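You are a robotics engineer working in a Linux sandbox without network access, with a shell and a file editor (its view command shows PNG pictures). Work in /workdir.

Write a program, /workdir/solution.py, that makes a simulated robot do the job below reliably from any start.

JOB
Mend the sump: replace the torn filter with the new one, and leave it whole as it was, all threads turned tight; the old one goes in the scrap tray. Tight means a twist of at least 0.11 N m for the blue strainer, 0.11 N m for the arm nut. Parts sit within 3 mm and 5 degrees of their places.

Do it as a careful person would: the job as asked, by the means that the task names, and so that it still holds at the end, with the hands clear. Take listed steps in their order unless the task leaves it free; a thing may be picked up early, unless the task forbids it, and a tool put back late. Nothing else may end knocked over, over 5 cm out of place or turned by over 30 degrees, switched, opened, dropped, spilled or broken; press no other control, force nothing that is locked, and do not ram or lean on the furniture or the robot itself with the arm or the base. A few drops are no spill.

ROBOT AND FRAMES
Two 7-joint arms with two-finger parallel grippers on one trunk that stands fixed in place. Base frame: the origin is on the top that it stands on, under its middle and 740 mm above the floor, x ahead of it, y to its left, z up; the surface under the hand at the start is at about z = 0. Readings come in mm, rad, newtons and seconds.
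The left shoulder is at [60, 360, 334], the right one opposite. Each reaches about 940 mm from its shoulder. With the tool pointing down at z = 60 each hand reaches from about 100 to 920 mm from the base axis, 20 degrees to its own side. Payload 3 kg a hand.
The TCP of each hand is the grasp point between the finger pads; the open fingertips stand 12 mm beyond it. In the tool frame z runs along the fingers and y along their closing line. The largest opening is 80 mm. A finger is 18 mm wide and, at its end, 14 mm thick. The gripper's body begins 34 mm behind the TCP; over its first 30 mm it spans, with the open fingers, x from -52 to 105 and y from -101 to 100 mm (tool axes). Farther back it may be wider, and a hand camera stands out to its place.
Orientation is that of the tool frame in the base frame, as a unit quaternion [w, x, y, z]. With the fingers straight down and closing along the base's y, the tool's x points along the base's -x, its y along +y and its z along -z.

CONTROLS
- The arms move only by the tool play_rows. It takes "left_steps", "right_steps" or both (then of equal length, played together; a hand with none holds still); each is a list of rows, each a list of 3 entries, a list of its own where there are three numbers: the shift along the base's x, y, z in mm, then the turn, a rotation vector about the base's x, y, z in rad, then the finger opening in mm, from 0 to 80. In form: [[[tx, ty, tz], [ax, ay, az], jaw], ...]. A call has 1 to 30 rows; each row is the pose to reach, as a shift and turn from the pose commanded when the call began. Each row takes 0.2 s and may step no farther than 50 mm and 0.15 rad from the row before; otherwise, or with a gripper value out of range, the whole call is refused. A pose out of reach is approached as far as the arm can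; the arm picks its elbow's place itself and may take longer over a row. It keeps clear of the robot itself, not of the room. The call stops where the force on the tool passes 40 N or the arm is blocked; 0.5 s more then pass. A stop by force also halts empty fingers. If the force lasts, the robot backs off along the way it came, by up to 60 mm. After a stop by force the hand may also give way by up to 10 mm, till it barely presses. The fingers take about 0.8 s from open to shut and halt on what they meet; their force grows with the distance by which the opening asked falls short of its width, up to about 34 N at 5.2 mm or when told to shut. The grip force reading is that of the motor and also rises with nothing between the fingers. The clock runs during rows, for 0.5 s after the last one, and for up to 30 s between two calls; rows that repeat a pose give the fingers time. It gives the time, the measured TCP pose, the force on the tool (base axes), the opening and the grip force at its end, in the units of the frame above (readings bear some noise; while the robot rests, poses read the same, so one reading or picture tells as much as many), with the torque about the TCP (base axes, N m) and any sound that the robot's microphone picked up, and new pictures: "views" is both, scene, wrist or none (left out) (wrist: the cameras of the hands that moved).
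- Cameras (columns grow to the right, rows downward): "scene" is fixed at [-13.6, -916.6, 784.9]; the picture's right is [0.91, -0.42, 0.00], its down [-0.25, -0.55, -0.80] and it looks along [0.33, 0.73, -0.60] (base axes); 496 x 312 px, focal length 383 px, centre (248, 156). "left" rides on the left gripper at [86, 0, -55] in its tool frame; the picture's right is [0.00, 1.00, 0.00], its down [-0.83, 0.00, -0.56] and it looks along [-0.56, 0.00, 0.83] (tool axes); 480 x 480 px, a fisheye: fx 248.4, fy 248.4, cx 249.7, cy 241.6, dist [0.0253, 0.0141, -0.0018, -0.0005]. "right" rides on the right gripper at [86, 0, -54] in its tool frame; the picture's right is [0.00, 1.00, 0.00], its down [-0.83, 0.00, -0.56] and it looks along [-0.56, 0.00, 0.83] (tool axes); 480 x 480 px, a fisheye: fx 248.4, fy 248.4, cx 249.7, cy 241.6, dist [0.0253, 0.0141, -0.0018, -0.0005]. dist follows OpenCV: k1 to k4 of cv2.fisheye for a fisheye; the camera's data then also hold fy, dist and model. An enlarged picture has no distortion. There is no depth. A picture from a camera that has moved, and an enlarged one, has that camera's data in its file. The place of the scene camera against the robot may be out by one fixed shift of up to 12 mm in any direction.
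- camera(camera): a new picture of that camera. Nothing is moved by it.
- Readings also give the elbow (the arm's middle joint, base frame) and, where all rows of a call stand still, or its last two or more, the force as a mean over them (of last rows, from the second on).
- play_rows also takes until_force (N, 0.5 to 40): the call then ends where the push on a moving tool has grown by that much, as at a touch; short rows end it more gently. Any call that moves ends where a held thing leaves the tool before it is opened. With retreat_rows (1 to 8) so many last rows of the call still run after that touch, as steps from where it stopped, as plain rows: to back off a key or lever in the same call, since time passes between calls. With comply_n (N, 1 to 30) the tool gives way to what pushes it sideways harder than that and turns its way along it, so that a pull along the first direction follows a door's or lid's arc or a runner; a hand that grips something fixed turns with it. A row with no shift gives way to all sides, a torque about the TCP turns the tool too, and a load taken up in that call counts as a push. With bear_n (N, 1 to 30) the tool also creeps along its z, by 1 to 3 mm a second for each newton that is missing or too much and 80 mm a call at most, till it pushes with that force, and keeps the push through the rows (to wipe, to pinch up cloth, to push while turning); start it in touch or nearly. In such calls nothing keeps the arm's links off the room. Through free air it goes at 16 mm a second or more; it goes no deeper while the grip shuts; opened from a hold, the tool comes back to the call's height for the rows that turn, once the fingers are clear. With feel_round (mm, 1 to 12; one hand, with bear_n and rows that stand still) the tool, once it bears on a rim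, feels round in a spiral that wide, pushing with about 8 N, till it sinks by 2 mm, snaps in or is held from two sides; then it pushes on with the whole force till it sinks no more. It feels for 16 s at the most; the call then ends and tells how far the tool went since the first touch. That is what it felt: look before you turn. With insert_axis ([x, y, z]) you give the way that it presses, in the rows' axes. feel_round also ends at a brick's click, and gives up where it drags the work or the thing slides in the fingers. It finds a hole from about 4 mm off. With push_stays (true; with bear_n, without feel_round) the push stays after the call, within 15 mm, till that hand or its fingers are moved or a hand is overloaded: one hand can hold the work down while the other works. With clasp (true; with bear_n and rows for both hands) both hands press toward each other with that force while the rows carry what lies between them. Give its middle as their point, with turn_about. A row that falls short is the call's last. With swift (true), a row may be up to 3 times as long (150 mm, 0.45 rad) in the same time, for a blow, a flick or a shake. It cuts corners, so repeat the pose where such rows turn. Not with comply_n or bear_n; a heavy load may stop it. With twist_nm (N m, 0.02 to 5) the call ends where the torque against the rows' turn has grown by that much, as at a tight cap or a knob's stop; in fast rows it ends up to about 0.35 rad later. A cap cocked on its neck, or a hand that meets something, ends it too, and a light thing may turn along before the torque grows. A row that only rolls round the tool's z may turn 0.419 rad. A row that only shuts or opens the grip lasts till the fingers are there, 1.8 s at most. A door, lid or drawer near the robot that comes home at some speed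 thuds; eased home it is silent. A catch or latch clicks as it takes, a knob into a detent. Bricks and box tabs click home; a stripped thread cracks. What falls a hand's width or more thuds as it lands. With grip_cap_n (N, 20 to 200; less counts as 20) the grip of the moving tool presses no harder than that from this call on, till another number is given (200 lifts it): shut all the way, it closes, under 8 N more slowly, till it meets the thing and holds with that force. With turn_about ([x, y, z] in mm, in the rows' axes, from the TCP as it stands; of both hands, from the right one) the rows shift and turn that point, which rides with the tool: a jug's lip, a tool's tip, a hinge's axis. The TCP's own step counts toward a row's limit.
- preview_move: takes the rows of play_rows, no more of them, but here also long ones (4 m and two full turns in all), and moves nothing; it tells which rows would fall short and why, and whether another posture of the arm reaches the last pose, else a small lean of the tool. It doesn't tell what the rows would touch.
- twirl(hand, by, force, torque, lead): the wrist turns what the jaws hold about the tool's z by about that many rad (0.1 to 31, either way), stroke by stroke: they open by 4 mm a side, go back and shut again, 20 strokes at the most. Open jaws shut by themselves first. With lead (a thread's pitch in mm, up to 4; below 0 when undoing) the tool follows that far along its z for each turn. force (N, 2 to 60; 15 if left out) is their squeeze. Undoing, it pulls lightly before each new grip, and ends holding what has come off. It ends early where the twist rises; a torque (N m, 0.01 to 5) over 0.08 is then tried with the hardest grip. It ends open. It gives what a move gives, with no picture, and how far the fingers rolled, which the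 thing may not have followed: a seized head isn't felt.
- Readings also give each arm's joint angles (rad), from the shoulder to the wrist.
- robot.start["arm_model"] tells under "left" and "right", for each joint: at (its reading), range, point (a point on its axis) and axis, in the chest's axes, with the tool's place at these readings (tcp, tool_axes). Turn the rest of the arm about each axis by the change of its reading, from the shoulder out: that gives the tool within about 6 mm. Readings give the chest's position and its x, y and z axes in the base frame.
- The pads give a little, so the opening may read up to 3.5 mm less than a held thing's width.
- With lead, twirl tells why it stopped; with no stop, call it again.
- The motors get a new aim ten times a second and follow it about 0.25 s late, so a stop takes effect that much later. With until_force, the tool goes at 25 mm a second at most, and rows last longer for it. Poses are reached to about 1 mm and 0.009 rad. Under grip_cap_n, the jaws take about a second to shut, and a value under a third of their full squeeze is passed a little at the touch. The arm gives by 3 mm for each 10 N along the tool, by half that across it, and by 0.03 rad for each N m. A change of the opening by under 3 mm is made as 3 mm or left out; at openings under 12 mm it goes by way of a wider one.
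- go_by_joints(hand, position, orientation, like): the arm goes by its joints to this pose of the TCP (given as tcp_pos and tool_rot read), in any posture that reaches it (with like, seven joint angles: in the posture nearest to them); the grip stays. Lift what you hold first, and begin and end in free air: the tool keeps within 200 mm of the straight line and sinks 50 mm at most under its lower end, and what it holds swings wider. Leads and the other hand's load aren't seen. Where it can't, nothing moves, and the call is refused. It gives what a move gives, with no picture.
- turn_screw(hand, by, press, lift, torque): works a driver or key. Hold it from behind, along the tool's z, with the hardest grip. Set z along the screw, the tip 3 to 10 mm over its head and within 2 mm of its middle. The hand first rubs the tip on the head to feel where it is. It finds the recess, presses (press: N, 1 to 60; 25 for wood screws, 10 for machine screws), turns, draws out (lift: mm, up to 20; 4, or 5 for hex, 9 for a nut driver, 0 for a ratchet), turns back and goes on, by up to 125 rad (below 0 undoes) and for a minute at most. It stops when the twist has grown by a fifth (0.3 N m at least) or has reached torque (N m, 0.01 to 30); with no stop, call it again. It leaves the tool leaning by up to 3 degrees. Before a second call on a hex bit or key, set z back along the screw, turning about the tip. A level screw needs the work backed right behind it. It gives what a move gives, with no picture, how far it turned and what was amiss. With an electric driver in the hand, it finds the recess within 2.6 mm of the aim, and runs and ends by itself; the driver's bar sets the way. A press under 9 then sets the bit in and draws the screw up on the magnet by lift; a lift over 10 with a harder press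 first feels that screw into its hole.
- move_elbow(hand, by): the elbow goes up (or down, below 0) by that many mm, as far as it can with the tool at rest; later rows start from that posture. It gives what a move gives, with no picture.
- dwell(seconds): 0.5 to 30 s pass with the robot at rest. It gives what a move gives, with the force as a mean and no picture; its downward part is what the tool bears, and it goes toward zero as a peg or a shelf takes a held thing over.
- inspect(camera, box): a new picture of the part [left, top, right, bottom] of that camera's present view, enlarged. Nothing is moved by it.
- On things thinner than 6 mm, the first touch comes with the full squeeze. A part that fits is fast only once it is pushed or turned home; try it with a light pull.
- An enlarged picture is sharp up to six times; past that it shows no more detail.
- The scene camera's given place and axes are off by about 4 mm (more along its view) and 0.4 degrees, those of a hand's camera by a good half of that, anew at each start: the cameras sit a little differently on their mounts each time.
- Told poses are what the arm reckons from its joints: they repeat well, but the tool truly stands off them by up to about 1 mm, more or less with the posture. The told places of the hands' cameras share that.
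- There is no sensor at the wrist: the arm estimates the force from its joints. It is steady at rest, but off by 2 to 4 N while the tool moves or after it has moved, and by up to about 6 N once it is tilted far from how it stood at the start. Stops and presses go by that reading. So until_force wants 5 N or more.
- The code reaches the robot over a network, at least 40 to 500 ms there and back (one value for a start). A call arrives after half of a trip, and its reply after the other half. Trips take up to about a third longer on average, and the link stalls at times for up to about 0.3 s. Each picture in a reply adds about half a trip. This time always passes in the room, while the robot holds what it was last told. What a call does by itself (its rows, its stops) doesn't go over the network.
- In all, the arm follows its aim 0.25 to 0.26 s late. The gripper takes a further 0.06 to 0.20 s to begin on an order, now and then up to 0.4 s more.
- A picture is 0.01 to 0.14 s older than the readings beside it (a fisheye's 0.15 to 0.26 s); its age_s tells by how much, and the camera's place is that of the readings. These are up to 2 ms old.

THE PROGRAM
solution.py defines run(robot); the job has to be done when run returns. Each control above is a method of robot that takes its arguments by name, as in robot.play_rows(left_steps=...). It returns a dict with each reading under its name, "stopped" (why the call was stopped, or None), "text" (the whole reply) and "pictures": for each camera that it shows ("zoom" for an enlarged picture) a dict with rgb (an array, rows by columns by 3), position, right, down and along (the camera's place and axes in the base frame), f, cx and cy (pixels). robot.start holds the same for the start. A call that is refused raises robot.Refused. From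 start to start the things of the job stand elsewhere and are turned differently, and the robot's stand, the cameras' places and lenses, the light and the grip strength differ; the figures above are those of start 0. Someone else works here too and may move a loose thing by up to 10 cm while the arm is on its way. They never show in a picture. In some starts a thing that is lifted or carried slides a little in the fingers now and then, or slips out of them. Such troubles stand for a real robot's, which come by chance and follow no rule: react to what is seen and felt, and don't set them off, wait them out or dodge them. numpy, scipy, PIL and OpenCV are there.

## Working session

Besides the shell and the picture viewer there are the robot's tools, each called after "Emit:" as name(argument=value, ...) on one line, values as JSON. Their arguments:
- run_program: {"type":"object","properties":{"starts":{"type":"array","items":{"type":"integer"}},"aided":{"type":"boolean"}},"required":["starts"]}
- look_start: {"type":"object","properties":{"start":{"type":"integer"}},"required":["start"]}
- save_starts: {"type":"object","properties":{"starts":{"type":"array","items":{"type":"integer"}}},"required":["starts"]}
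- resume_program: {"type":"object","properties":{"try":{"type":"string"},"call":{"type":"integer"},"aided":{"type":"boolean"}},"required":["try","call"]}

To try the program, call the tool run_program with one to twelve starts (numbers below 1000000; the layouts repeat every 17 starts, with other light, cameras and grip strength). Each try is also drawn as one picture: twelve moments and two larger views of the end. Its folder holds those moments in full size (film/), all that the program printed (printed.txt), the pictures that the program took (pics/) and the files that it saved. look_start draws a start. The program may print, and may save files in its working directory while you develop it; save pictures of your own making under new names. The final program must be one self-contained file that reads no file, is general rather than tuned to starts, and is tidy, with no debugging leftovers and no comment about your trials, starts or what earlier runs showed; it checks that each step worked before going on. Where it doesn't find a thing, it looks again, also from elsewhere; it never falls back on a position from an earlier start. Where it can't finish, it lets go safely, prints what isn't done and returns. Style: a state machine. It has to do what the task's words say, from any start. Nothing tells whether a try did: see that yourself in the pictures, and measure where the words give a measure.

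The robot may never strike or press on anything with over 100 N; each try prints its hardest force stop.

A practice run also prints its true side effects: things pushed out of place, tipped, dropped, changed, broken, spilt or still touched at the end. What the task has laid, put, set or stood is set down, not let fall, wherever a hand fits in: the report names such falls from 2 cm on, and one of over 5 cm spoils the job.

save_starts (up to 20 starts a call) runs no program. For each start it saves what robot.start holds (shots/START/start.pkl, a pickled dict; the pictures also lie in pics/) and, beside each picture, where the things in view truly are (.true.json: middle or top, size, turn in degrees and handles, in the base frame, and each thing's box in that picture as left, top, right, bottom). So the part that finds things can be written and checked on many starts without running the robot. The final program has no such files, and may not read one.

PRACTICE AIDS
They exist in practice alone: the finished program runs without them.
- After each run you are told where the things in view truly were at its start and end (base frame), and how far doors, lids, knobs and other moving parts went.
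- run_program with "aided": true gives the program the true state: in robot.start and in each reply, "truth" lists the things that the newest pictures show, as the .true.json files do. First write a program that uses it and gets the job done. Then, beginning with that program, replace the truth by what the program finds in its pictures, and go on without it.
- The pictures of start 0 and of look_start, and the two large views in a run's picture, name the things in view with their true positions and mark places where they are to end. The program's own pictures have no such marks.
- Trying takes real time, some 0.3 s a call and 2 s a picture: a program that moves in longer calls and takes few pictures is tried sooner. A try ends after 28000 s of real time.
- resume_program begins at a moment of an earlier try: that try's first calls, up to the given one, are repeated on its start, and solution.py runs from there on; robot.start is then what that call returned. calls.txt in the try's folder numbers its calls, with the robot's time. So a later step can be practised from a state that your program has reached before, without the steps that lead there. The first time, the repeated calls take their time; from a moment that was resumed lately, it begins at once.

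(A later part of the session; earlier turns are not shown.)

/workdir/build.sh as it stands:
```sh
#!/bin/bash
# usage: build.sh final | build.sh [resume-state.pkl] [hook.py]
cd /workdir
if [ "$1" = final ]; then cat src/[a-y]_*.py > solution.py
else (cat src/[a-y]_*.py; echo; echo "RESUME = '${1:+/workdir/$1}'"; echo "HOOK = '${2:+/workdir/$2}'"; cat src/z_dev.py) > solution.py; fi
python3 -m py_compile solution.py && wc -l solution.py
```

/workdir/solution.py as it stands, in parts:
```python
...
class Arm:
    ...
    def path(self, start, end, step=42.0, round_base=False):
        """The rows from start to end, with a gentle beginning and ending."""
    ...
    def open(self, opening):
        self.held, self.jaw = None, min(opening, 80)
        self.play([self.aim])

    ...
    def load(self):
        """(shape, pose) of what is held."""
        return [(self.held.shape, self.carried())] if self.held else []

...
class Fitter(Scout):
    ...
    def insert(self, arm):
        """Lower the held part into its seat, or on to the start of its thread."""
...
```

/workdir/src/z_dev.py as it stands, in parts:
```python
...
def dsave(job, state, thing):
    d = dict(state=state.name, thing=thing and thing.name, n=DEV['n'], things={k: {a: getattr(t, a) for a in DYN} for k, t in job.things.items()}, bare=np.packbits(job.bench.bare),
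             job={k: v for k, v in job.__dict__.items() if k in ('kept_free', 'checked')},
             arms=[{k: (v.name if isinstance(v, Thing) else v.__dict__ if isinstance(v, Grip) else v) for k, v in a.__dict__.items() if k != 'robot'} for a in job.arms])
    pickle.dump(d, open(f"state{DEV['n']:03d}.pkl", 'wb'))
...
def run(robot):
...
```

Emit:
run_program(starts=[46,47,50,51,52,53,54,55,56,57,58,59], aided=true)

```text
start 46: the program ran to its end; ended at 0 s after 0 calls; force stops 0; side effects: none; picture: runs/028_start46/film.png
truly, at the start (base frame, mm): steel screen middle [320.0, -50.0, 81.0], turned -90.0 degrees; spray arm middle [320.0, -95.0, 123.0], turned -90.0 degrees; blue strainer middle [320.0, -10.0, 72.0], turned -90.0 degrees; arm nut middle [320.0, -95.0, 146.0], turned -90.0 degrees; scrap tray top [256.0, -371.0, 4.0], turned -87.0 degrees; sump leaflet middle [548.0, 231.0, 133.0], turned -86.0 degrees; scrap tray middle [256.0, -371.0, 14.0], turned -87.0 degrees
truly, at the end (base frame, mm): steel screen middle [320.0, -50.0, 81.0], turned -90.0 degrees; spray arm middle [320.0, -95.0, 123.0], turned -90.0 degrees; blue strainer middle [320.0, -10.0, 72.0], turned -90.0 degrees; arm nut middle [320.0, -95.0, 146.0], turned -90.0 degrees; scrap tray top [256.0, -371.0, 4.0], turned -87.0 degrees; sump leaflet middle [548.0, 231.0, 133.0], turned -86.0 degrees; scrap tray middle [256.0, -371.0, 14.0], turned -87.0 degrees
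@0 SURVEY : CRASH AttributeError: Can't get local object 'wrap.<locals>.play'

start 47: the program ran to its end; ended at 0 s after 0 calls; force stops 0; side effects: none; picture: runs/028_start47/film.png
truly, at the start (base frame, mm): filter middle [192.0, -229.0, 29.0], turned 29.0 degrees; steel screen middle [370.0, -200.0, 81.0], turned -90.0 degrees; spray arm middle [370.0, -245.0, 123.0], turned -90.0 degrees; blue strainer middle [370.0, -160.0, 72.0], turned -90.0 degrees; arm nut middle [370.0, -245.0, 146.0], turned -90.0 degrees; scrap tray top [302.0, -497.0, 4.0], turned 158.0 degrees; sump leaflet middle [602.0, 72.0, 133.0], turned -98.0 degrees; scrap tray middle [302.0, -497.0, 14.0], turned 158.0 degrees
truly, at the end (base frame, mm): filter middle [192.0, -229.0, 29.0], turned 29.0 degrees; steel screen middle [370.0, -200.0, 81.0], turned -90.0 degrees; spray arm middle [370.0, -245.0, 123.0], turned -90.0 degrees; blue strainer middle [370.0, -160.0, 72.0], turned -90.0 degrees; arm nut middle [370.0, -245.0, 146.0], turned -90.0 degrees; scrap tray top [302.0, -497.0, 4.0], turned 158.0 degrees; sump leaflet middle [602.0, 72.0, 133.0], turned -98.0 degrees; scrap tray middle [302.0, -497.0, 14.0], turned 158.0 degrees
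@0 SURVEY : CRASH AttributeError: Can't get local object 'wrap.<locals>.play'

start 50: the program ran to its end; ended at 0 s after 0 calls; force stops 0; side effects: none; picture: runs/028_start50/film.png
truly, at the start (base frame, mm): filter middle [145.0, -252.0, 29.0], turned 92.0 degrees; steel screen middle [320.0, -50.0, 81.0], turned -90.0 degrees; spray arm middle [320.0, -95.0, 123.0], turned -90.0 degrees; blue strainer middle [320.0, -10.0, 72.0], turned -90.0 degrees; arm nut middle [320.0, -95.0, 146.0], turned -90.0 degrees; scrap tray top [468.0, -386.0, 4.0], turned -58.0 degrees; sump leaflet middle [550.0, 134.0, 133.0], turned -81.0 degrees; scrap tray middle [468.0, -386.0, 14.0], turned -58.0 degrees
truly, at the end (base frame, mm): filter middle [145.0, -252.0, 29.0], turned 92.0 degrees; steel screen middle [320.0, -50.0, 81.0], turned -90.0 degrees; spray arm middle [320.0, -95.0, 123.0], turned -90.0 degrees; blue strainer middle [320.0, -10.0, 72.0], turned -90.0 degrees; arm nut middle [320.0, -95.0, 146.0], turned -90.0 degrees; scrap tray top [468.0, -386.0, 4.0], turned -58.0 degrees; sump leaflet middle [550.0, 134.0, 133.0], turned -81.0 degrees; scrap tray middle [468.0, -386.0, 14.0], turned -58.0 degrees
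@0 SURVEY : CRASH AttributeError: Can't get local object 'wrap.<locals>.play'

start 51: the program ran to its end; ended at 0 s after 0 calls; force stops 0; side effects: none; picture: runs/028_start51/film.png
truly, at the start (base frame, mm): filter middle [252.0, -309.0, 29.0], turned 118.0 degrees; steel screen middle [320.0, -50.0, 81.0], turned -90.0 degrees; spray arm middle [320.0, -95.0, 123.0], turned -90.0 degrees; blue strainer middle [320.0, -10.0, 72.0], turned -90.0 degrees; arm nut middle [320.0, -95.0, 146.0], turned -90.0 degrees; scrap tray top [361.0, -405.0, 4.0], turned -95.0 degrees; sump leaflet middle [564.0, 181.0, 133.0], turned -84.0 degrees; scrap tray middle [361.0, -405.0, 14.0], turned -95.0 degrees
truly, at the end (base frame, mm): filter middle [252.0, -309.0, 29.0], turned 118.0 degrees; steel screen middle [320.0, -50.0, 81.0], turned -90.0 degrees; spray arm middle [320.0, -95.0, 123.0], turned -90.0 degrees; blue strainer middle [320.0, -10.0, 72.0], turned -90.0 degrees; arm nut middle [320.0, -95.0, 146.0], turned -90.0 degrees; scrap tray top [361.0, -405.0, 4.0], turned -95.0 degrees; sump leaflet middle [564.0, 181.0, 133.0], turned -84.0 degrees; scrap tray middle [361.0, -405.0, 14.0], turned -95.0 degrees
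@0 SURVEY : CRASH AttributeError: Can't get local object 'wrap.<locals>.play'

start 52: the program ran to its end; ended at 0 s after 0 calls; force stops 0; side effects: none; picture: runs/028_start52/film.png
truly, at the start (base frame, mm): filter middle [148.0, -210.0, 29.0], turned 145.0 degrees; steel screen middle [370.0, -100.0, 81.0], turned -90.0 degrees; spray arm middle [370.0, -145.0, 123.0], turned -90.0 degrees; blue strainer middle [370.0, -60.0, 72.0], turned -90.0 degrees; arm nut middle [370.0, -145.0, 146.0], turned -90.0 degrees; scrap tray top [469.0, -356.0, 4.0], turned -59.0 degrees; sump leaflet middle [603.0, 118.0, 133.0], turned -87.0 degrees; scrap tray middle [469.0, -356.0, 14.0], turned -59.0 degrees
truly, at the end (base frame, mm): filter middle [148.0, -210.0, 29.0], turned 145.0 degrees; steel screen middle [370.0, -100.0, 81.0], turned -90.0 degrees; spray arm middle [370.0, -145.0, 123.0], turned -90.0 degrees; blue strainer middle [370.0, -60.0, 72.0], turned -90.0 degrees; arm nut middle [370.0, -145.0, 146.0], turned -90.0 degrees; scrap tray top [469.0, -356.0, 4.0], turned -59.0 degrees; sump leaflet middle [603.0, 118.0, 133.0], turned -87.0 degrees; scrap tray middle [469.0, -356.0, 14.0], turned -59.0 degrees
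@0 SURVEY : CRASH AttributeError: Can't get local object 'wrap.<locals>.play'

start 53: the program ran to its end; ended at 0 s after 0 calls; force stops 0; side effects: none; picture: runs/028_start53/film.png
truly, at the start (base frame, mm): filter middle [133.0, -210.0, 29.0], turned -41.0 degrees; steel screen middle [370.0, -100.0, 81.0], turned -90.0 degrees; spray arm middle [370.0, -145.0, 123.0], turned -90.0 degrees; blue strainer middle [370.0, -60.0, 72.0], turned -90.0 degrees; arm nut middle [370.0, -145.0, 146.0], turned -90.0 degrees; scrap tray top [262.0, -428.0, 4.0], turned 10.0 degrees; sump leaflet middle [590.0, 130.0, 133.0], turned -78.0 degrees; scrap tray middle [262.0, -428.0, 14.0], turned 10.0 degrees
truly, at the end (base frame, mm): filter middle [133.0, -210.0, 29.0], turned -41.0 degrees; steel screen middle [370.0, -100.0, 81.0], turned -90.0 degrees; spray arm middle [370.0, -145.0, 123.0], turned -90.0 degrees; blue strainer middle [370.0, -60.0, 72.0], turned -90.0 degrees; arm nut middle [370.0, -145.0, 146.0], turned -90.0 degrees; scrap tray top [262.0, -428.0, 4.0], turned 10.0 degrees; sump leaflet middle [590.0, 130.0, 133.0], turned -78.0 degrees; scrap tray middle [262.0, -428.0, 14.0], turned 10.0 degrees
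@0 SURVEY : CRASH AttributeError: Can't get local object 'wrap.<locals>.play'

start 54: the program ran to its end; ended at 0 s after 0 calls; force stops 0; side effects: none; picture: runs/028_start54/film.png
truly, at the start (base frame, mm): filter middle [245.0, -350.0, 29.0], turned 87.0 degrees; steel screen middle [370.0, -150.0, 81.0], turned -90.0 degrees; spray arm middle [370.0, -195.0, 123.0], turned -90.0 degrees; blue strainer middle [370.0, -110.0, 72.0], turned -90.0 degrees; arm nut middle [370.0, -195.0, 146.0], turned -90.0 degrees; scrap tray top [523.0, -362.0, 4.0], turned -125.0 degrees; sump leaflet middle [586.0, 138.0, 133.0], turned -90.0 degrees; scrap tray middle [523.0, -362.0, 14.0], turned -125.0 degrees
truly, at the end (base frame, mm): filter middle [245.0, -350.0, 29.0], turned 87.0 degrees; steel screen middle [370.0, -150.0, 81.0], turned -90.0 degrees; spray arm middle [370.0, -195.0, 123.0], turned -90.0 degrees; blue strainer middle [370.0, -110.0, 72.0], turned -90.0 degrees; arm nut middle [370.0, -195.0, 146.0], turned -90.0 degrees; scrap tray top [523.0, -362.0, 4.0], turned -125.0 degrees; sump leaflet middle [586.0, 138.0, 133.0], turned -90.0 degrees; scrap tray middle [523.0, -362.0, 14.0], turned -125.0 degrees
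@0 SURVEY : CRASH AttributeError: Can't get local object 'wrap.<locals>.play'

start 55: the program ran to its end; ended at 0 s after 0 calls; force stops 0; side effects: none; picture: runs/028_start55/film.png
truly, at the start (base frame, mm): filter middle [279.0, -256.0, 29.0], turned -67.0 degrees; steel screen middle [320.0, -50.0, 81.0], turned -90.0 degrees; spray arm middle [320.0, -95.0, 123.0], turned -90.0 degrees; blue strainer middle [320.0, -10.0, 72.0], turned -90.0 degrees; arm nut middle [320.0, -95.0, 146.0], turned -90.0 degrees; scrap tray top [506.0, -351.0, 4.0], turned -92.0 degrees; scrap tray middle [506.0, -351.0, 14.0], turned -92.0 degrees; sump leaflet middle [582.0, 182.0, 133.0], turned -87.0 degrees
truly, at the end (base frame, mm): filter middle [279.0, -256.0, 29.0], turned -67.0 degrees; steel screen middle [320.0, -50.0, 81.0], turned -90.0 degrees; spray arm middle [320.0, -95.0, 123.0], turned -90.0 degrees; blue strainer middle [320.0, -10.0, 72.0], turned -90.0 degrees; arm nut middle [320.0, -95.0, 146.0], turned -90.0 degrees; scrap tray top [506.0, -351.0, 4.0], turned -92.0 degrees; scrap tray middle [506.0, -351.0, 14.0], turned -92.0 degrees; sump leaflet middle [582.0, 182.0, 133.0], turned -87.0 degrees
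@0 SURVEY : CRASH AttributeError: Can't get local object 'wrap.<locals>.play'

start 56: the program ran to its end; ended at 0 s after 0 calls; force stops 0; side effects: none; picture: runs/028_start56/film.png
truly, at the start (base frame, mm): filter middle [416.0, -254.0, 29.0], turned 156.0 degrees; steel screen middle [320.0, -50.0, 81.0], turned -90.0 degrees; spray arm middle [320.0, -95.0, 123.0], turned -90.0 degrees; blue strainer middle [320.0, -10.0, 72.0], turned -90.0 degrees; arm nut middle [320.0, -95.0, 146.0], turned -90.0 degrees; scrap tray top [298.0, -420.0, 4.0], turned -121.0 degrees; sump leaflet middle [585.0, 210.0, 133.0], turned -88.0 degrees; scrap tray middle [298.0, -420.0, 14.0], turned -121.0 degrees
truly, at the end (base frame, mm): filter middle [416.0, -254.0, 29.0], turned 156.0 degrees; steel screen middle [320.0, -50.0, 81.0], turned -90.0 degrees; spray arm middle [320.0, -95.0, 123.0], turned -90.0 degrees; blue strainer middle [320.0, -10.0, 72.0], turned -90.0 degrees; arm nut middle [320.0, -95.0, 146.0], turned -90.0 degrees; scrap tray top [298.0, -420.0, 4.0], turned -121.0 degrees; sump leaflet middle [585.0, 210.0, 133.0], turned -88.0 degrees; scrap tray middle [298.0, -420.0, 14.0], turned -121.0 degrees
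@0 SURVEY : CRASH AttributeError: Can't get local object 'wrap.<locals>.play'

start 57: the program ran to its end; ended at 0 s after 0 calls; force stops 0; side effects: none; picture: runs/028_start57/film.png
truly, at the start (base frame, mm): filter middle [254.0, -283.0, 29.0], turned -134.0 degrees; steel screen middle [320.0, -50.0, 81.0], turned -90.0 degrees; spray arm middle [320.0, -95.0, 123.0], turned -90.0 degrees; blue strainer middle [320.0, -10.0, 72.0], turned -90.0 degrees; arm nut middle [320.0, -95.0, 146.0], turned -90.0 degrees; scrap tray top [407.0, -386.0, 4.0], turned -61.0 degrees; scrap tray middle [407.0, -386.0, 14.0], turned -61.0 degrees; sump leaflet middle [526.0, 269.0, 133.0], turned -91.0 degrees
truly, at the end (base frame, mm): filter middle [254.0, -283.0, 29.0], turned -134.0 degrees; steel screen middle [320.0, -50.0, 81.0], turned -90.0 degrees; spray arm middle [320.0, -95.0, 123.0], turned -90.0 degrees; blue strainer middle [320.0, -10.0, 72.0], turned -90.0 degrees; arm nut middle [320.0, -95.0, 146.0], turned -90.0 degrees; scrap tray top [407.0, -386.0, 4.0], turned -61.0 degrees; scrap tray middle [407.0, -386.0, 14.0], turned -61.0 degrees; sump leaflet middle [526.0, 269.0, 133.0], turned -91.0 degrees
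@0 SURVEY : CRASH AttributeError: Can't get local object 'wrap.<locals>.play'

start 58: the program ran to its end; ended at 0 s after 0 calls; force stops 0; side effects: none; picture: runs/028_start58/film.png
truly, at the start (base frame, mm): filter middle [235.0, -485.0, 29.0], turned 67.0 degrees; steel screen middle [370.0, -200.0, 81.0], turned -90.0 degrees; spray arm middle [370.0, -245.0, 123.0], turned -90.0 degrees; blue strainer middle [370.0, -160.0, 72.0], turned -90.0 degrees; arm nut middle [370.0, -245.0, 146.0], turned -90.0 degrees; scrap tray top [479.0, -492.0, 4.0], turned -106.0 degrees; scrap tray middle [479.0, -492.0, 14.0], turned -106.0 degrees; sump leaflet middle [577.0, 149.0, 133.0], turned -72.0 degrees
truly, at the end (base frame, mm): filter middle [235.0, -485.0, 29.0], turned 67.0 degrees; steel screen middle [370.0, -200.0, 81.0], turned -90.0 degrees; spray arm middle [370.0, -245.0, 123.0], turned -90.0 degrees; blue strainer middle [370.0, -160.0, 72.0], turned -90.0 degrees; arm nut middle [370.0, -245.0, 146.0], turned -90.0 degrees; scrap tray top [479.0, -492.0, 4.0], turned -106.0 degrees; scrap tray middle [479.0, -492.0, 14.0], turned -106.0 degrees; sump leaflet middle [577.0, 149.0, 133.0], turned -72.0 degrees
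@0 SURVEY : CRASH AttributeError: Can't get local object 'wrap.<locals>.play'

start 59: the program ran to its end; ended at 0 s after 0 calls; force stops 0; side effects: none; picture: runs/028_start59/film.png
truly, at the start (base frame, mm): filter middle [266.0, -239.0, 29.0], turned 58.0 degrees; steel screen middle [320.0, -50.0, 81.0], turned -90.0 degrees; spray arm middle [320.0, -95.0, 123.0], turned -90.0 degrees; blue strainer middle [320.0, -10.0, 72.0], turned -90.0 degrees; arm nut middle [320.0, -95.0, 146.0], turned -90.0 degrees; scrap tray top [404.0, -423.0, 4.0], turned -67.0 degrees; scrap tray middle [404.0, -423.0, 14.0], turned -67.0 degrees; sump leaflet middle [536.0, 243.0, 133.0], turned -92.0 degrees
truly, at the end (base frame, mm): filter middle [266.0, -239.0, 29.0], turned 58.0 degrees; steel screen middle [320.0, -50.0, 81.0], turned -90.0 degrees; spray arm middle [320.0, -95.0, 123.0], turned -90.0 degrees; blue strainer middle [320.0, -10.0, 72.0], turned -90.0 degrees; arm nut middle [320.0, -95.0, 146.0], turned -90.0 degrees; scrap tray top [404.0, -423.0, 4.0], turned -67.0 degrees; scrap tray middle [404.0, -423.0, 14.0], turned -67.0 degrees; sump leaflet middle [536.0, 243.0, 133.0], turned -92.0 degrees
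@0 SURVEY : CRASH AttributeError: Can't get local object 'wrap.<locals>.play'
```

```bash
cd /workdir && sed -i "s/if k != 'robot'} for a in job.arms/if k not in ('robot', 'play')} for a in job.arms/" src/z_dev.py && ./build.sh "" hook.py && cat > smoke.py <<'EOF'
"""Run solution.py against a crude fake robot for a few calls, to catch slips of the pen."""
import os,pickle,sys,copy
os.chdir('/workdir/tmp'); sys.path.insert(0,'/workdir')
import solution
class R:
    class Refused(Exception): pass
    start=pickle.load(open('/workdir/shots/0/start.pkl','rb')); n=0
    def __getattr__(s,name):
        def f(**k):
            R.n+=1
            if R.n>8: print('smoke ok'); os._exit(0)
            return dict(s.start,stopped=None,text='every row is in reach')
        return f
solution.run(R())
EOF
python3 -u smoke.py; rm -rf runs/028_*
```

```text
1865 solution.py
smoke ok
```

Emit:
run_program(starts=[46,47,50,51,52,53,54,55,56,57,58,59], aided=true)

```text
start 46: the program ran to its end; ended at 978 s after 540 calls; force stops 0; side effects: none; picture: runs/029_start46/film.png
truly, at the start (base frame, mm): steel screen middle [320.0, -50.0, 81.0], turned -90.0 degrees; spray arm middle [320.0, -95.0, 123.0], turned -90.0 degrees; blue strainer middle [320.0, -10.0, 72.0], turned -90.0 degrees; arm nut middle [320.0, -95.0, 146.0], turned -90.0 degrees; scrap tray top [256.0, -371.0, 4.0], turned -87.0 degrees; sump leaflet middle [548.0, 231.0, 133.0], turned -86.0 degrees; scrap tray middle [256.0, -371.0, 14.0], turned -87.0 degrees
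truly, at the end (base frame, mm): steel screen middle [320.0, -50.0, 81.0], turned -90.0 degrees; spray arm middle [320.0, -94.0, 123.0], turned -90.0 degrees; blue strainer middle [320.0, -10.0, 72.0], turned 176.0 degrees; arm nut middle [320.0, -95.0, 146.0], turned 21.0 degrees; torn filter middle [263.0, -372.0, 33.0], turned -68.0 degrees; scrap tray top [256.0, -371.0, 4.0], turned -87.0 degrees
@134 TAKE_OFF arm nut: Trouble: the arm nut didn't come to stand.
@163 TAKE_OFF spray arm: Trouble: the spray arm slipped in the right hand.
@200 TAKE_OFF blue strainer: Trouble: the blue strainer slipped in the left hand.
@540 CHECK : The sump is mended.

start 47: the program ran to its end; ended at 631 s after 331 calls; force stops 0; side effects: none; picture: runs/029_start47/film.png
truly, at the start (base frame, mm): filter middle [192.0, -229.0, 29.0], turned 29.0 degrees; steel screen middle [370.0, -200.0, 81.0], turned -90.0 degrees; spray arm middle [370.0, -245.0, 123.0], turned -90.0 degrees; blue strainer middle [370.0, -160.0, 72.0], turned -90.0 degrees; arm nut middle [370.0, -245.0, 146.0], turned -90.0 degrees; scrap tray top [302.0, -497.0, 4.0], turned 158.0 degrees; sump leaflet middle [602.0, 72.0, 133.0], turned -98.0 degrees; scrap tray middle [302.0, -497.0, 14.0], turned 158.0 degrees
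truly, at the end (base frame, mm): filter middle [192.0, -229.0, 29.0], turned 29.0 degrees; steel screen middle [590.0, -331.0, 11.0], turned -105.0 degrees; spray arm middle [350.0, 170.0, 11.0], turned -135.0 degrees; blue strainer middle [410.0, 351.0, 25.0], turned 178.0 degrees; arm nut middle [191.0, -110.0, 11.0], turned -97.0 degrees; torn filter middle [368.0, -160.0, 62.0], turned -81.0 degrees; scrap tray top [302.0, -497.0, 4.0], turned 158.0 degrees
@184 TAKE_OFF blue strainer: Trouble: the blue strainer didn't come to stand.
@232 SCRAP torn filter: Trouble: the torn filter slipped in the left hand.
@244 SCRAP torn filter: Trouble: the fingers met something on their way down to the torn filter.
@250 SCRAP torn filter: Trouble: the fingers met something on their way down to the torn filter.
@256 SCRAP torn filter: Trouble: the fingers met something on their way down to the torn filter.
@262 SCRAP torn filter: Trouble: the fingers met something on their way down to the torn filter.
@270 SCRAP torn filter: Trouble: the fingers met something on their way down to the torn filter.
@277 SCRAP torn filter: Trouble: the fingers met something on their way down to the torn filter.
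@283 SCRAP torn filter: Trouble: the fingers met something on their way down to the torn filter.
@290 SCRAP torn filter: Trouble: the fingers met something on their way down to the torn filter.
@296 SCRAP torn filter: Trouble: the fingers met something on their way down to the torn filter.
@302 SCRAP torn filter: Trouble: the fingers met something on their way down to the torn filter.
@308 SCRAP torn filter: Trouble: the fingers met something on their way down to the torn filter.
@314 SCRAP torn filter: Trouble: the fingers met something on their way down to the torn filter.
@320 SCRAP torn filter: Trouble: the fingers met something on their way down to the torn filter.
@326 SCRAP torn filter: Trouble: the fingers met something on their way down to the torn filter.
@328 RECOVER : Giving up: can't put the torn filter in the scrap tray.
@331 RECOVER : Not in place: torn filter, filter, steel screen, blue strainer, spray arm, arm nut

start 50: the program ran to its end; ended at 1074 s after 618 calls; force stops 0; side effects: none; picture: runs/029_start50/film.png
truly, at the start (base frame, mm): filter middle [145.0, -252.0, 29.0], turned 92.0 degrees; steel screen middle [320.0, -50.0, 81.0], turned -90.0 degrees; spray arm middle [320.0, -95.0, 123.0], turned -90.0 degrees; blue strainer middle [320.0, -10.0, 72.0], turned -90.0 degrees; arm nut middle [320.0, -95.0, 146.0], turned -90.0 degrees; scrap tray top [468.0, -386.0, 4.0], turned -58.0 degrees; sump leaflet middle [550.0, 134.0, 133.0], turned -81.0 degrees; scrap tray middle [468.0, -386.0, 14.0], turned -58.0 degrees
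truly, at the end (base frame, mm): steel screen middle [321.0, -50.0, 81.0], turned -90.0 degrees; spray arm middle [320.0, -94.0, 123.0], turned -90.0 degrees; blue strainer middle [320.0, -10.0, 72.0], turned -35.0 degrees; arm nut middle [320.0, -95.0, 146.0], turned -43.0 degrees; torn filter middle [469.0, -387.0, 33.0], turned -136.0 degrees; scrap tray top [468.0, -386.0, 4.0], turned -58.0 degrees
@138 TAKE_OFF arm nut: Trouble: the arm nut didn't come to stand.
@308 PUT_IN filter: Trouble: the filter slipped in the left hand.
@354 PUT_IN filter: Trouble: the filter didn't come to stand.
@618 CHECK : The sump is mended.

start 51: the program ran to its end; ended at 1090 s after 545 calls; force stops 1, the hardest at 49 N; side effects: none; picture: runs/029_start51/film.png
truly, at the start (base frame, mm): filter middle [252.0, -309.0, 29.0], turned 118.0 degrees; steel screen middle [320.0, -50.0, 81.0], turned -90.0 degrees; spray arm middle [320.0, -95.0, 123.0], turned -90.0 degrees; blue strainer middle [320.0, -10.0, 72.0], turned -90.0 degrees; arm nut middle [320.0, -95.0, 146.0], turned -90.0 degrees; scrap tray top [361.0, -405.0, 4.0], turned -95.0 degrees; sump leaflet middle [564.0, 181.0, 133.0], turned -84.0 degrees; scrap tray middle [361.0, -405.0, 14.0], turned -95.0 degrees
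truly, at the end (base frame, mm): steel screen middle [321.0, -50.0, 81.0], turned -90.0 degrees; spray arm middle [320.0, -94.0, 123.0], turned -90.0 degrees; blue strainer middle [320.0, -10.0, 72.0], turned -6.0 degrees; arm nut middle [320.0, -95.0, 146.0], turned 12.0 degrees; torn filter middle [361.0, -406.0, 33.0], turned -109.0 degrees; scrap tray top [361.0, -405.0, 4.0], turned -95.0 degrees
@156 TAKE_OFF spray arm: Trouble: the spray arm slipped in the right hand.
@442 PUT_IN arm nut: Trouble: the arm nut slipped in the right hand.
@545 CHECK : The sump is mended.

start 52: the program ran to its end; ended at 949 s after 540 calls; force stops 0; side effects: dw torn was dropped, not set down; picture: runs/029_start52/film.png
truly, at the start (base frame, mm): filter middle [148.0, -210.0, 29.0], turned 145.0 degrees; steel screen middle [370.0, -100.0, 81.0], turned -90.0 degrees; spray arm middle [370.0, -145.0, 123.0], turned -90.0 degrees; blue strainer middle [370.0, -60.0, 72.0], turned -90.0 degrees; arm nut middle [370.0, -145.0, 146.0], turned -90.0 degrees; scrap tray top [469.0, -356.0, 4.0], turned -59.0 degrees; sump leaflet middle [603.0, 118.0, 133.0], turned -87.0 degrees; scrap tray middle [469.0, -356.0, 14.0], turned -59.0 degrees
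truly, at the end (base frame, mm): steel screen middle [371.0, -100.0, 81.0], turned -90.0 degrees; spray arm middle [370.0, -144.0, 123.0], turned -90.0 degrees; blue strainer middle [370.0, -60.0, 72.0], turned -96.0 degrees; arm nut middle [370.0, -145.0, 146.0], turned -127.0 degrees; torn filter middle [470.0, -356.0, 33.0], turned -139.0 degrees; scrap tray top [469.0, -356.0, 4.0], turned -59.0 degrees
@264 SCRAP torn filter: Trouble: the torn filter slipped in the right hand.
@364 PUT_IN blue strainer: Trouble: the blue strainer slipped in the left hand.
@540 CHECK : The sump is mended.

start 53: the program ran to its end; ended at 1010 s after 563 calls; force stops 0; side effects: none; picture: runs/029_start53/film.png
truly, at the start (base frame, mm): filter middle [133.0, -210.0, 29.0], turned -41.0 degrees; steel screen middle [370.0, -100.0, 81.0], turned -90.0 degrees; spray arm middle [370.0, -145.0, 123.0], turned -90.0 degrees; blue strainer middle [370.0, -60.0, 72.0], turned -90.0 degrees; arm nut middle [370.0, -145.0, 146.0], turned -90.0 degrees; scrap tray top [262.0, -428.0, 4.0], turned 10.0 degrees; sump leaflet middle [590.0, 130.0, 133.0], turned -78.0 degrees; scrap tray middle [262.0, -428.0, 14.0], turned 10.0 degrees
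truly, at the end (base frame, mm): steel screen middle [370.0, -101.0, 81.0], turned -90.0 degrees; spray arm middle [370.0, -144.0, 123.0], turned -90.0 degrees; blue strainer middle [370.0, -60.0, 72.0], turned -96.0 degrees; arm nut middle [370.0, -145.0, 146.0], turned 3.0 degrees; torn filter middle [238.0, -437.0, 28.0], turned 92.0 degrees; scrap tray top [261.0, -428.0, 4.0], turned 10.0 degrees
@212 TAKE_OFF steel screen: Trouble: the steel screen slipped in the right hand.
@276 SCRAP torn filter: Trouble: the torn filter slipped in the right hand.
@300 PUT_IN filter: Trouble: the filter didn't come to stand.
@563 CHECK : The sump is mended.

start 54: the program ran to its end; ended at 458 s after 257 calls; force stops 0; side effects: dw torn was dropped, not set down; picture: runs/029_start54/film.png
truly, at the start (base frame, mm): filter middle [245.0, -350.0, 29.0], turned 87.0 degrees; steel screen middle [370.0, -150.0, 81.0], turned -90.0 degrees; spray arm middle [370.0, -195.0, 123.0], turned -90.0 degrees; blue strainer middle [370.0, -110.0, 72.0], turned -90.0 degrees; arm nut middle [370.0, -195.0, 146.0], turned -90.0 degrees; scrap tray top [523.0, -362.0, 4.0], turned -125.0 degrees; sump leaflet middle [586.0, 138.0, 133.0], turned -90.0 degrees; scrap tray middle [523.0, -362.0, 14.0], turned -125.0 degrees
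truly, at the end (base frame, mm): filter middle [245.0, -350.0, 29.0], turned 87.0 degrees; steel screen middle [369.0, -529.0, 11.0], turned 120.0 degrees; spray arm middle [251.0, 70.0, 11.0], turned -120.0 degrees; blue strainer middle [390.0, 250.0, 25.0], turned -168.0 degrees; arm nut middle [190.0, -130.0, 11.0], turned -103.0 degrees; torn filter middle [455.0, 19.0, 24.0], turned -137.0 degrees; scrap tray top [523.0, -362.0, 4.0], turned -125.0 degrees
@251 SCRAP torn filter: Trouble: the torn filter slipped in the right hand.
@254 STAND_UP torn filter: Trouble: no hand can get at the torn filter or its place.
@254 STAND_UP torn filter: Trouble: no hand can get at the torn filter or its place.
@254 STAND_UP torn filter: Trouble: no hand can get at the torn filter or its place.
@254 STAND_UP torn filter: Trouble: no hand can get at the torn filter or its place.
@254 STAND_UP torn filter: Trouble: no hand can get at the torn filter or its place.
@254 STAND_UP torn filter: Trouble: no hand can get at the torn filter or its place.
@254 STAND_UP torn filter: Trouble: no hand can get at the torn filter or its place.
@254 STAND_UP torn filter: Trouble: no hand can get at the torn filter or its place.
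@254 STAND_UP torn filter: Trouble: no hand can get at the torn filter or its place.
@254 STAND_UP torn filter: Trouble: no hand can get at the torn filter or its place.
@254 STAND_UP torn filter: Trouble: no hand can get at the torn filter or its place.
@254 STAND_UP torn filter: Trouble: no hand can get at the torn filter or its place.
@254 STAND_UP torn filter: Trouble: no hand can get at the torn filter or its place.
@254 STAND_UP torn filter: Trouble: no hand can get at the torn filter or its place.
@254 STAND_UP torn filter: Trouble: no hand can get at the torn filter or its place.
@254 RECOVER : Giving up: can't stand the torn filter up.
@257 RECOVER : Not in place: torn filter, filter, steel screen, blue strainer, spray arm, arm nut

start 55: the program ran to its end; ended at 948 s after 554 calls; force stops 2, the hardest at 54 N; side effects: none; picture: runs/029_start55/film.png
truly, at the start (base frame, mm): filter middle [279.0, -256.0, 29.0], turned -67.0 degrees; steel screen middle [320.0, -50.0, 81.0], turned -90.0 degrees; spray arm middle [320.0, -95.0, 123.0], turned -90.0 degrees; blue strainer middle [320.0, -10.0, 72.0], turned -90.0 degrees; arm nut middle [320.0, -95.0, 146.0], turned -90.0 degrees; scrap tray top [506.0, -351.0, 4.0], turned -92.0 degrees; scrap tray middle [506.0, -351.0, 14.0], turned -92.0 degrees; sump leaflet middle [582.0, 182.0, 133.0], turned -87.0 degrees
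truly, at the end (base frame, mm): steel screen middle [321.0, -50.0, 81.0], turned -90.0 degrees; spray arm middle [320.0, -94.0, 123.0], turned -90.0 degrees; blue strainer middle [320.0, -10.0, 72.0], turned 83.0 degrees; arm nut middle [320.0, -95.0, 146.0], turned 19.0 degrees; torn filter middle [509.0, -350.0, 33.0], turned -87.0 degrees; scrap tray top [506.0, -351.0, 4.0], turned -92.0 degrees
@344 PUT_IN blue strainer: Trouble: the blue strainer slipped in the left hand.
@372 PUT_IN blue strainer: Trouble: the blue strainer didn't take its thread.
@375 RECOVER : Trouble: the left arm stopped on its way: stopped in row 2 (left hand): the force on the tool passed its limit at 50 N (the readings are from after the stop); the commanded pose is now the measured one.
@379 RECOVER : Trouble: the blue strainer slipped in the left hand.
@554 CHECK : The sump is mended.

start 56: the program ran to its end; ended at 711 s after 362 calls; force stops 1, the hardest at 40 N; side effects: none; picture: runs/029_start56/film.png
truly, at the start (base frame, mm): filter middle [416.0, -254.0, 29.0], turned 156.0 degrees; steel screen middle [320.0, -50.0, 81.0], turned -90.0 degrees; spray arm middle [320.0, -95.0, 123.0], turned -90.0 degrees; blue strainer middle [320.0, -10.0, 72.0], turned -90.0 degrees; arm nut middle [320.0, -95.0, 146.0], turned -90.0 degrees; scrap tray top [298.0, -420.0, 4.0], turned -121.0 degrees; sump leaflet middle [585.0, 210.0, 133.0], turned -88.0 degrees; scrap tray middle [298.0, -420.0, 14.0], turned -121.0 degrees
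truly, at the end (base frame, mm): filter middle [320.0, -11.0, 41.0], turned 171.0 degrees; steel screen middle [320.0, -50.0, 81.0], turned -90.0 degrees; spray arm middle [248.0, 168.0, 11.0], turned -2.0 degrees; arm nut middle [530.0, -251.0, 11.0], turned -124.0 degrees; torn filter middle [294.0, -420.0, 33.0], turned -83.0 degrees; scrap tray top [298.0, -420.0, 4.0], turned -121.0 degrees
@200 TAKE_OFF blue strainer: Trouble: the blue strainer slipped in the left hand.
@215 TAKE_OFF steel screen: Trouble: the steel screen slipped in the right hand.
@279 SCRAP torn filter: Trouble: the torn filter slipped in the right hand.
@333 PUT_IN steel screen: Trouble: the steel screen slipped in the right hand.
@355 STAND_UP blue strainer: Trouble: no hand can get at the blue strainer or its place.
@357 STAND_UP blue strainer: Trouble: no hand can get at the blue strainer or its place.
@359 STAND_UP blue strainer: Trouble: no hand can get at the blue strainer or its place.
@359 STAND_UP blue strainer: Trouble: no hand can get at the blue strainer or its place.
@359 STAND_UP blue strainer: Trouble: no hand can get at the blue strainer or its place.
@359 STAND_UP blue strainer: Trouble: no hand can get at the blue strainer or its place.
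@359 STAND_UP blue strainer: Trouble: no hand can get at the blue strainer or its place.
@359 STAND_UP blue strainer: Trouble: no hand can get at the blue strainer or its place.
@359 STAND_UP blue strainer: Trouble: no hand can get at the blue strainer or its place.
@359 STAND_UP blue strainer: Trouble: no hand can get at the blue strainer or its place.
@359 STAND_UP blue strainer: Trouble: no hand can get at the blue strainer or its place.
@359 STAND_UP blue strainer: Trouble: no hand can get at the blue strainer or its place.
@359 STAND_UP blue strainer: Trouble: no hand can get at the blue strainer or its place.
@359 STAND_UP blue strainer: Trouble: no hand can get at the blue strainer or its place.
@359 STAND_UP blue strainer: Trouble: no hand can get at the blue strainer or its place.
@359 RECOVER : Giving up: can't stand the blue strainer up.
@362 RECOVER : Not in place: blue strainer, spray arm, arm nut

start 57: the program ran to its end; ended at 879 s after 496 calls; force stops 0; side effects: none; picture: runs/029_start57/film.png
truly, at the start (base frame, mm): filter middle [254.0, -283.0, 29.0], turned -134.0 degrees; steel screen middle [320.0, -50.0, 81.0], turned -90.0 degrees; spray arm middle [320.0, -95.0, 123.0], turned -90.0 degrees; blue strainer middle [320.0, -10.0, 72.0], turned -90.0 degrees; arm nut middle [320.0, -95.0, 146.0], turned -90.0 degrees; scrap tray top [407.0, -386.0, 4.0], turned -61.0 degrees; scrap tray middle [407.0, -386.0, 14.0], turned -61.0 degrees; sump leaflet middle [526.0, 269.0, 133.0], turned -91.0 degrees
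truly, at the end (base frame, mm): steel screen middle [320.0, -51.0, 81.0], turned -90.0 degrees; spray arm middle [321.0, -94.0, 123.0], turned -90.0 degrees; blue strainer middle [320.0, -10.0, 72.0], turned -96.0 degrees; arm nut middle [320.0, -95.0, 146.0], turned 6.0 degrees; torn filter middle [411.0, -385.0, 33.0], turned -125.0 degrees; scrap tray top [407.0, -386.0, 4.0], turned -61.0 degrees
@496 CHECK : The sump is mended.

start 58: the program ran to its end; ended at 656 s after 368 calls; force stops 0; side effects: none; picture: runs/029_start58/film.png
truly, at the start (base frame, mm): filter middle [235.0, -485.0, 29.0], turned 67.0 degrees; steel screen middle [370.0, -200.0, 81.0], turned -90.0 degrees; spray arm middle [370.0, -245.0, 123.0], turned -90.0 degrees; blue strainer middle [370.0, -160.0, 72.0], turned -90.0 degrees; arm nut middle [370.0, -245.0, 146.0], turned -90.0 degrees; scrap tray top [479.0, -492.0, 4.0], turned -106.0 degrees; scrap tray middle [479.0, -492.0, 14.0], turned -106.0 degrees; sump leaflet middle [577.0, 149.0, 133.0], turned -72.0 degrees
truly, at the end (base frame, mm): filter middle [341.0, 122.0, 23.0], turned 166.0 degrees; steel screen middle [330.0, -649.0, 11.0], turned 120.0 degrees; spray arm middle [270.0, 89.0, 11.0], turned -120.0 degrees; blue strainer middle [531.0, -171.0, 25.0], turned 162.0 degrees; arm nut middle [192.0, -129.0, 11.0], turned -97.0 degrees; torn filter middle [508.0, -463.0, 39.0], turned 177.0 degrees; scrap tray top [481.0, -492.0, 4.0], turned -106.0 degrees
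re is no room for the filter.
@317 RECOVER : Trouble: there is no room for the filter.
@318 RECOVER : Trouble: there is no room for the filter.
@319 RECOVER : Trouble: there is no room for the filter.
@320 RECOVER : Trouble: there is no room for the filter.
@321 RECOVER : Trouble: there is no room for the filter.
@322 RECOVER : Trouble: there is no room for the filter.
@323 RECOVER : Trouble: there is no room for the filter.
@324 RECOVER : Trouble: there is no room for the filter.
@325 RECOVER : Trouble: there is no room for the filter.
@326 RECOVER : Trouble: there is no room for the filter.
@327 RECOVER : Trouble: there is no room for the filter.
@328 RECOVER : Trouble: there is no room for the filter.
@329 RECOVER : Trouble: there is no room for the filter.
@330 RECOVER : Trouble: there is no room for the filter.
@331 RECOVER : Trouble: there is no room for the filter.
@332 RECOVER : Trouble: there is no room for the filter.
@333 RECOVER : Trouble: there is no room for the filter.
@334 RECOVER : Trouble: there is no room for the filter.
@335 RECOVER : Trouble: there is no room for the filter.
@336 RECOVER : Trouble: there is no room for the filter.
@337 RECOVER : Trouble: there is no room for the filter.
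@338 RECOVER : Trouble: there is no room for the filter.
@339 RECOVER : Trouble: there is no room for the filter.
@340 RECOVER : Trouble: there is no room for the filter.
@341 RECOVER : Trouble: there is no room for the filter.
@342 RECOVER : Trouble: there is no room for the filter.
@343 RECOVER : Trouble: there is no room for the filter.
@344 RECOVER : Trouble: there is no room for the filter.
@345 RECOVER : Trouble: there is no room for the filter.
@346 RECOVER : Trouble: there is no room for the filter.
@347 RECOVER : Trouble: there is no room for the filter.
@348 RECOVER : Trouble: there is no room for the filter.
@349 RECOVER : Trouble: there is no room for the filter.
@350 RECOVER : Trouble: there is no room for the filter.
@351 RECOVER : Trouble: there is no room for the filter.
@352 RECOVER : Trouble: there is no room for the filter.
@353 RECOVER : Trouble: there is no room for the filter.
@354 RECOVER : Trouble: there is no room for the filter.
@355 RECOVER : Trouble: there is no room for the filter.
@356 RECOVER : Trouble: there is no room for the filter.
@357 RECOVER : Trouble: there is no room for the filter.
@357 RECOVER : Giving up: can't free the hands.
@368 RECOVER : Not in place: filter, steel screen, blue strainer, spray arm, arm nut

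start 59: the program ran to its end; ended at 929 s after 518 calls; force stops 0; side effects: none; picture: runs/029_start59/film.png
truly, at the start (base frame, mm): filter middle [266.0, -239.0, 29.0], turned 58.0 degrees; steel screen middle [320.0, -50.0, 81.0], turned -90.0 degrees; spray arm middle [320.0, -95.0, 123.0], turned -90.0 degrees; blue strainer middle [320.0, -10.0, 72.0], turned -90.0 degrees; arm nut middle [320.0, -95.0, 146.0], turned -90.0 degrees; scrap tray top [404.0, -423.0, 4.0], turned -67.0 degrees; scrap tray middle [404.0, -423.0, 14.0], turned -67.0 degrees; sump leaflet middle [536.0, 243.0, 133.0], turned -92.0 degrees
truly, at the end (base frame, mm): steel screen middle [320.0, -49.0, 81.0], turned -90.0 degrees; spray arm middle [320.0, -95.0, 123.0], turned -90.0 degrees; blue strainer middle [320.0, -10.0, 72.0], turned -96.0 degrees; arm nut middle [320.0, -95.0, 146.0], turned 35.0 degrees; torn filter middle [407.0, -423.0, 33.0], turned -160.0 degrees; scrap tray top [404.0, -423.0, 4.0], turned -67.0 degrees
@154 TAKE_OFF spray arm: Trouble: the spray arm slipped in the right hand.
@314 PUT_IN steel screen: Trouble: the steel screen slipped in the right hand.
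@518 CHECK : The sump is mended.
```

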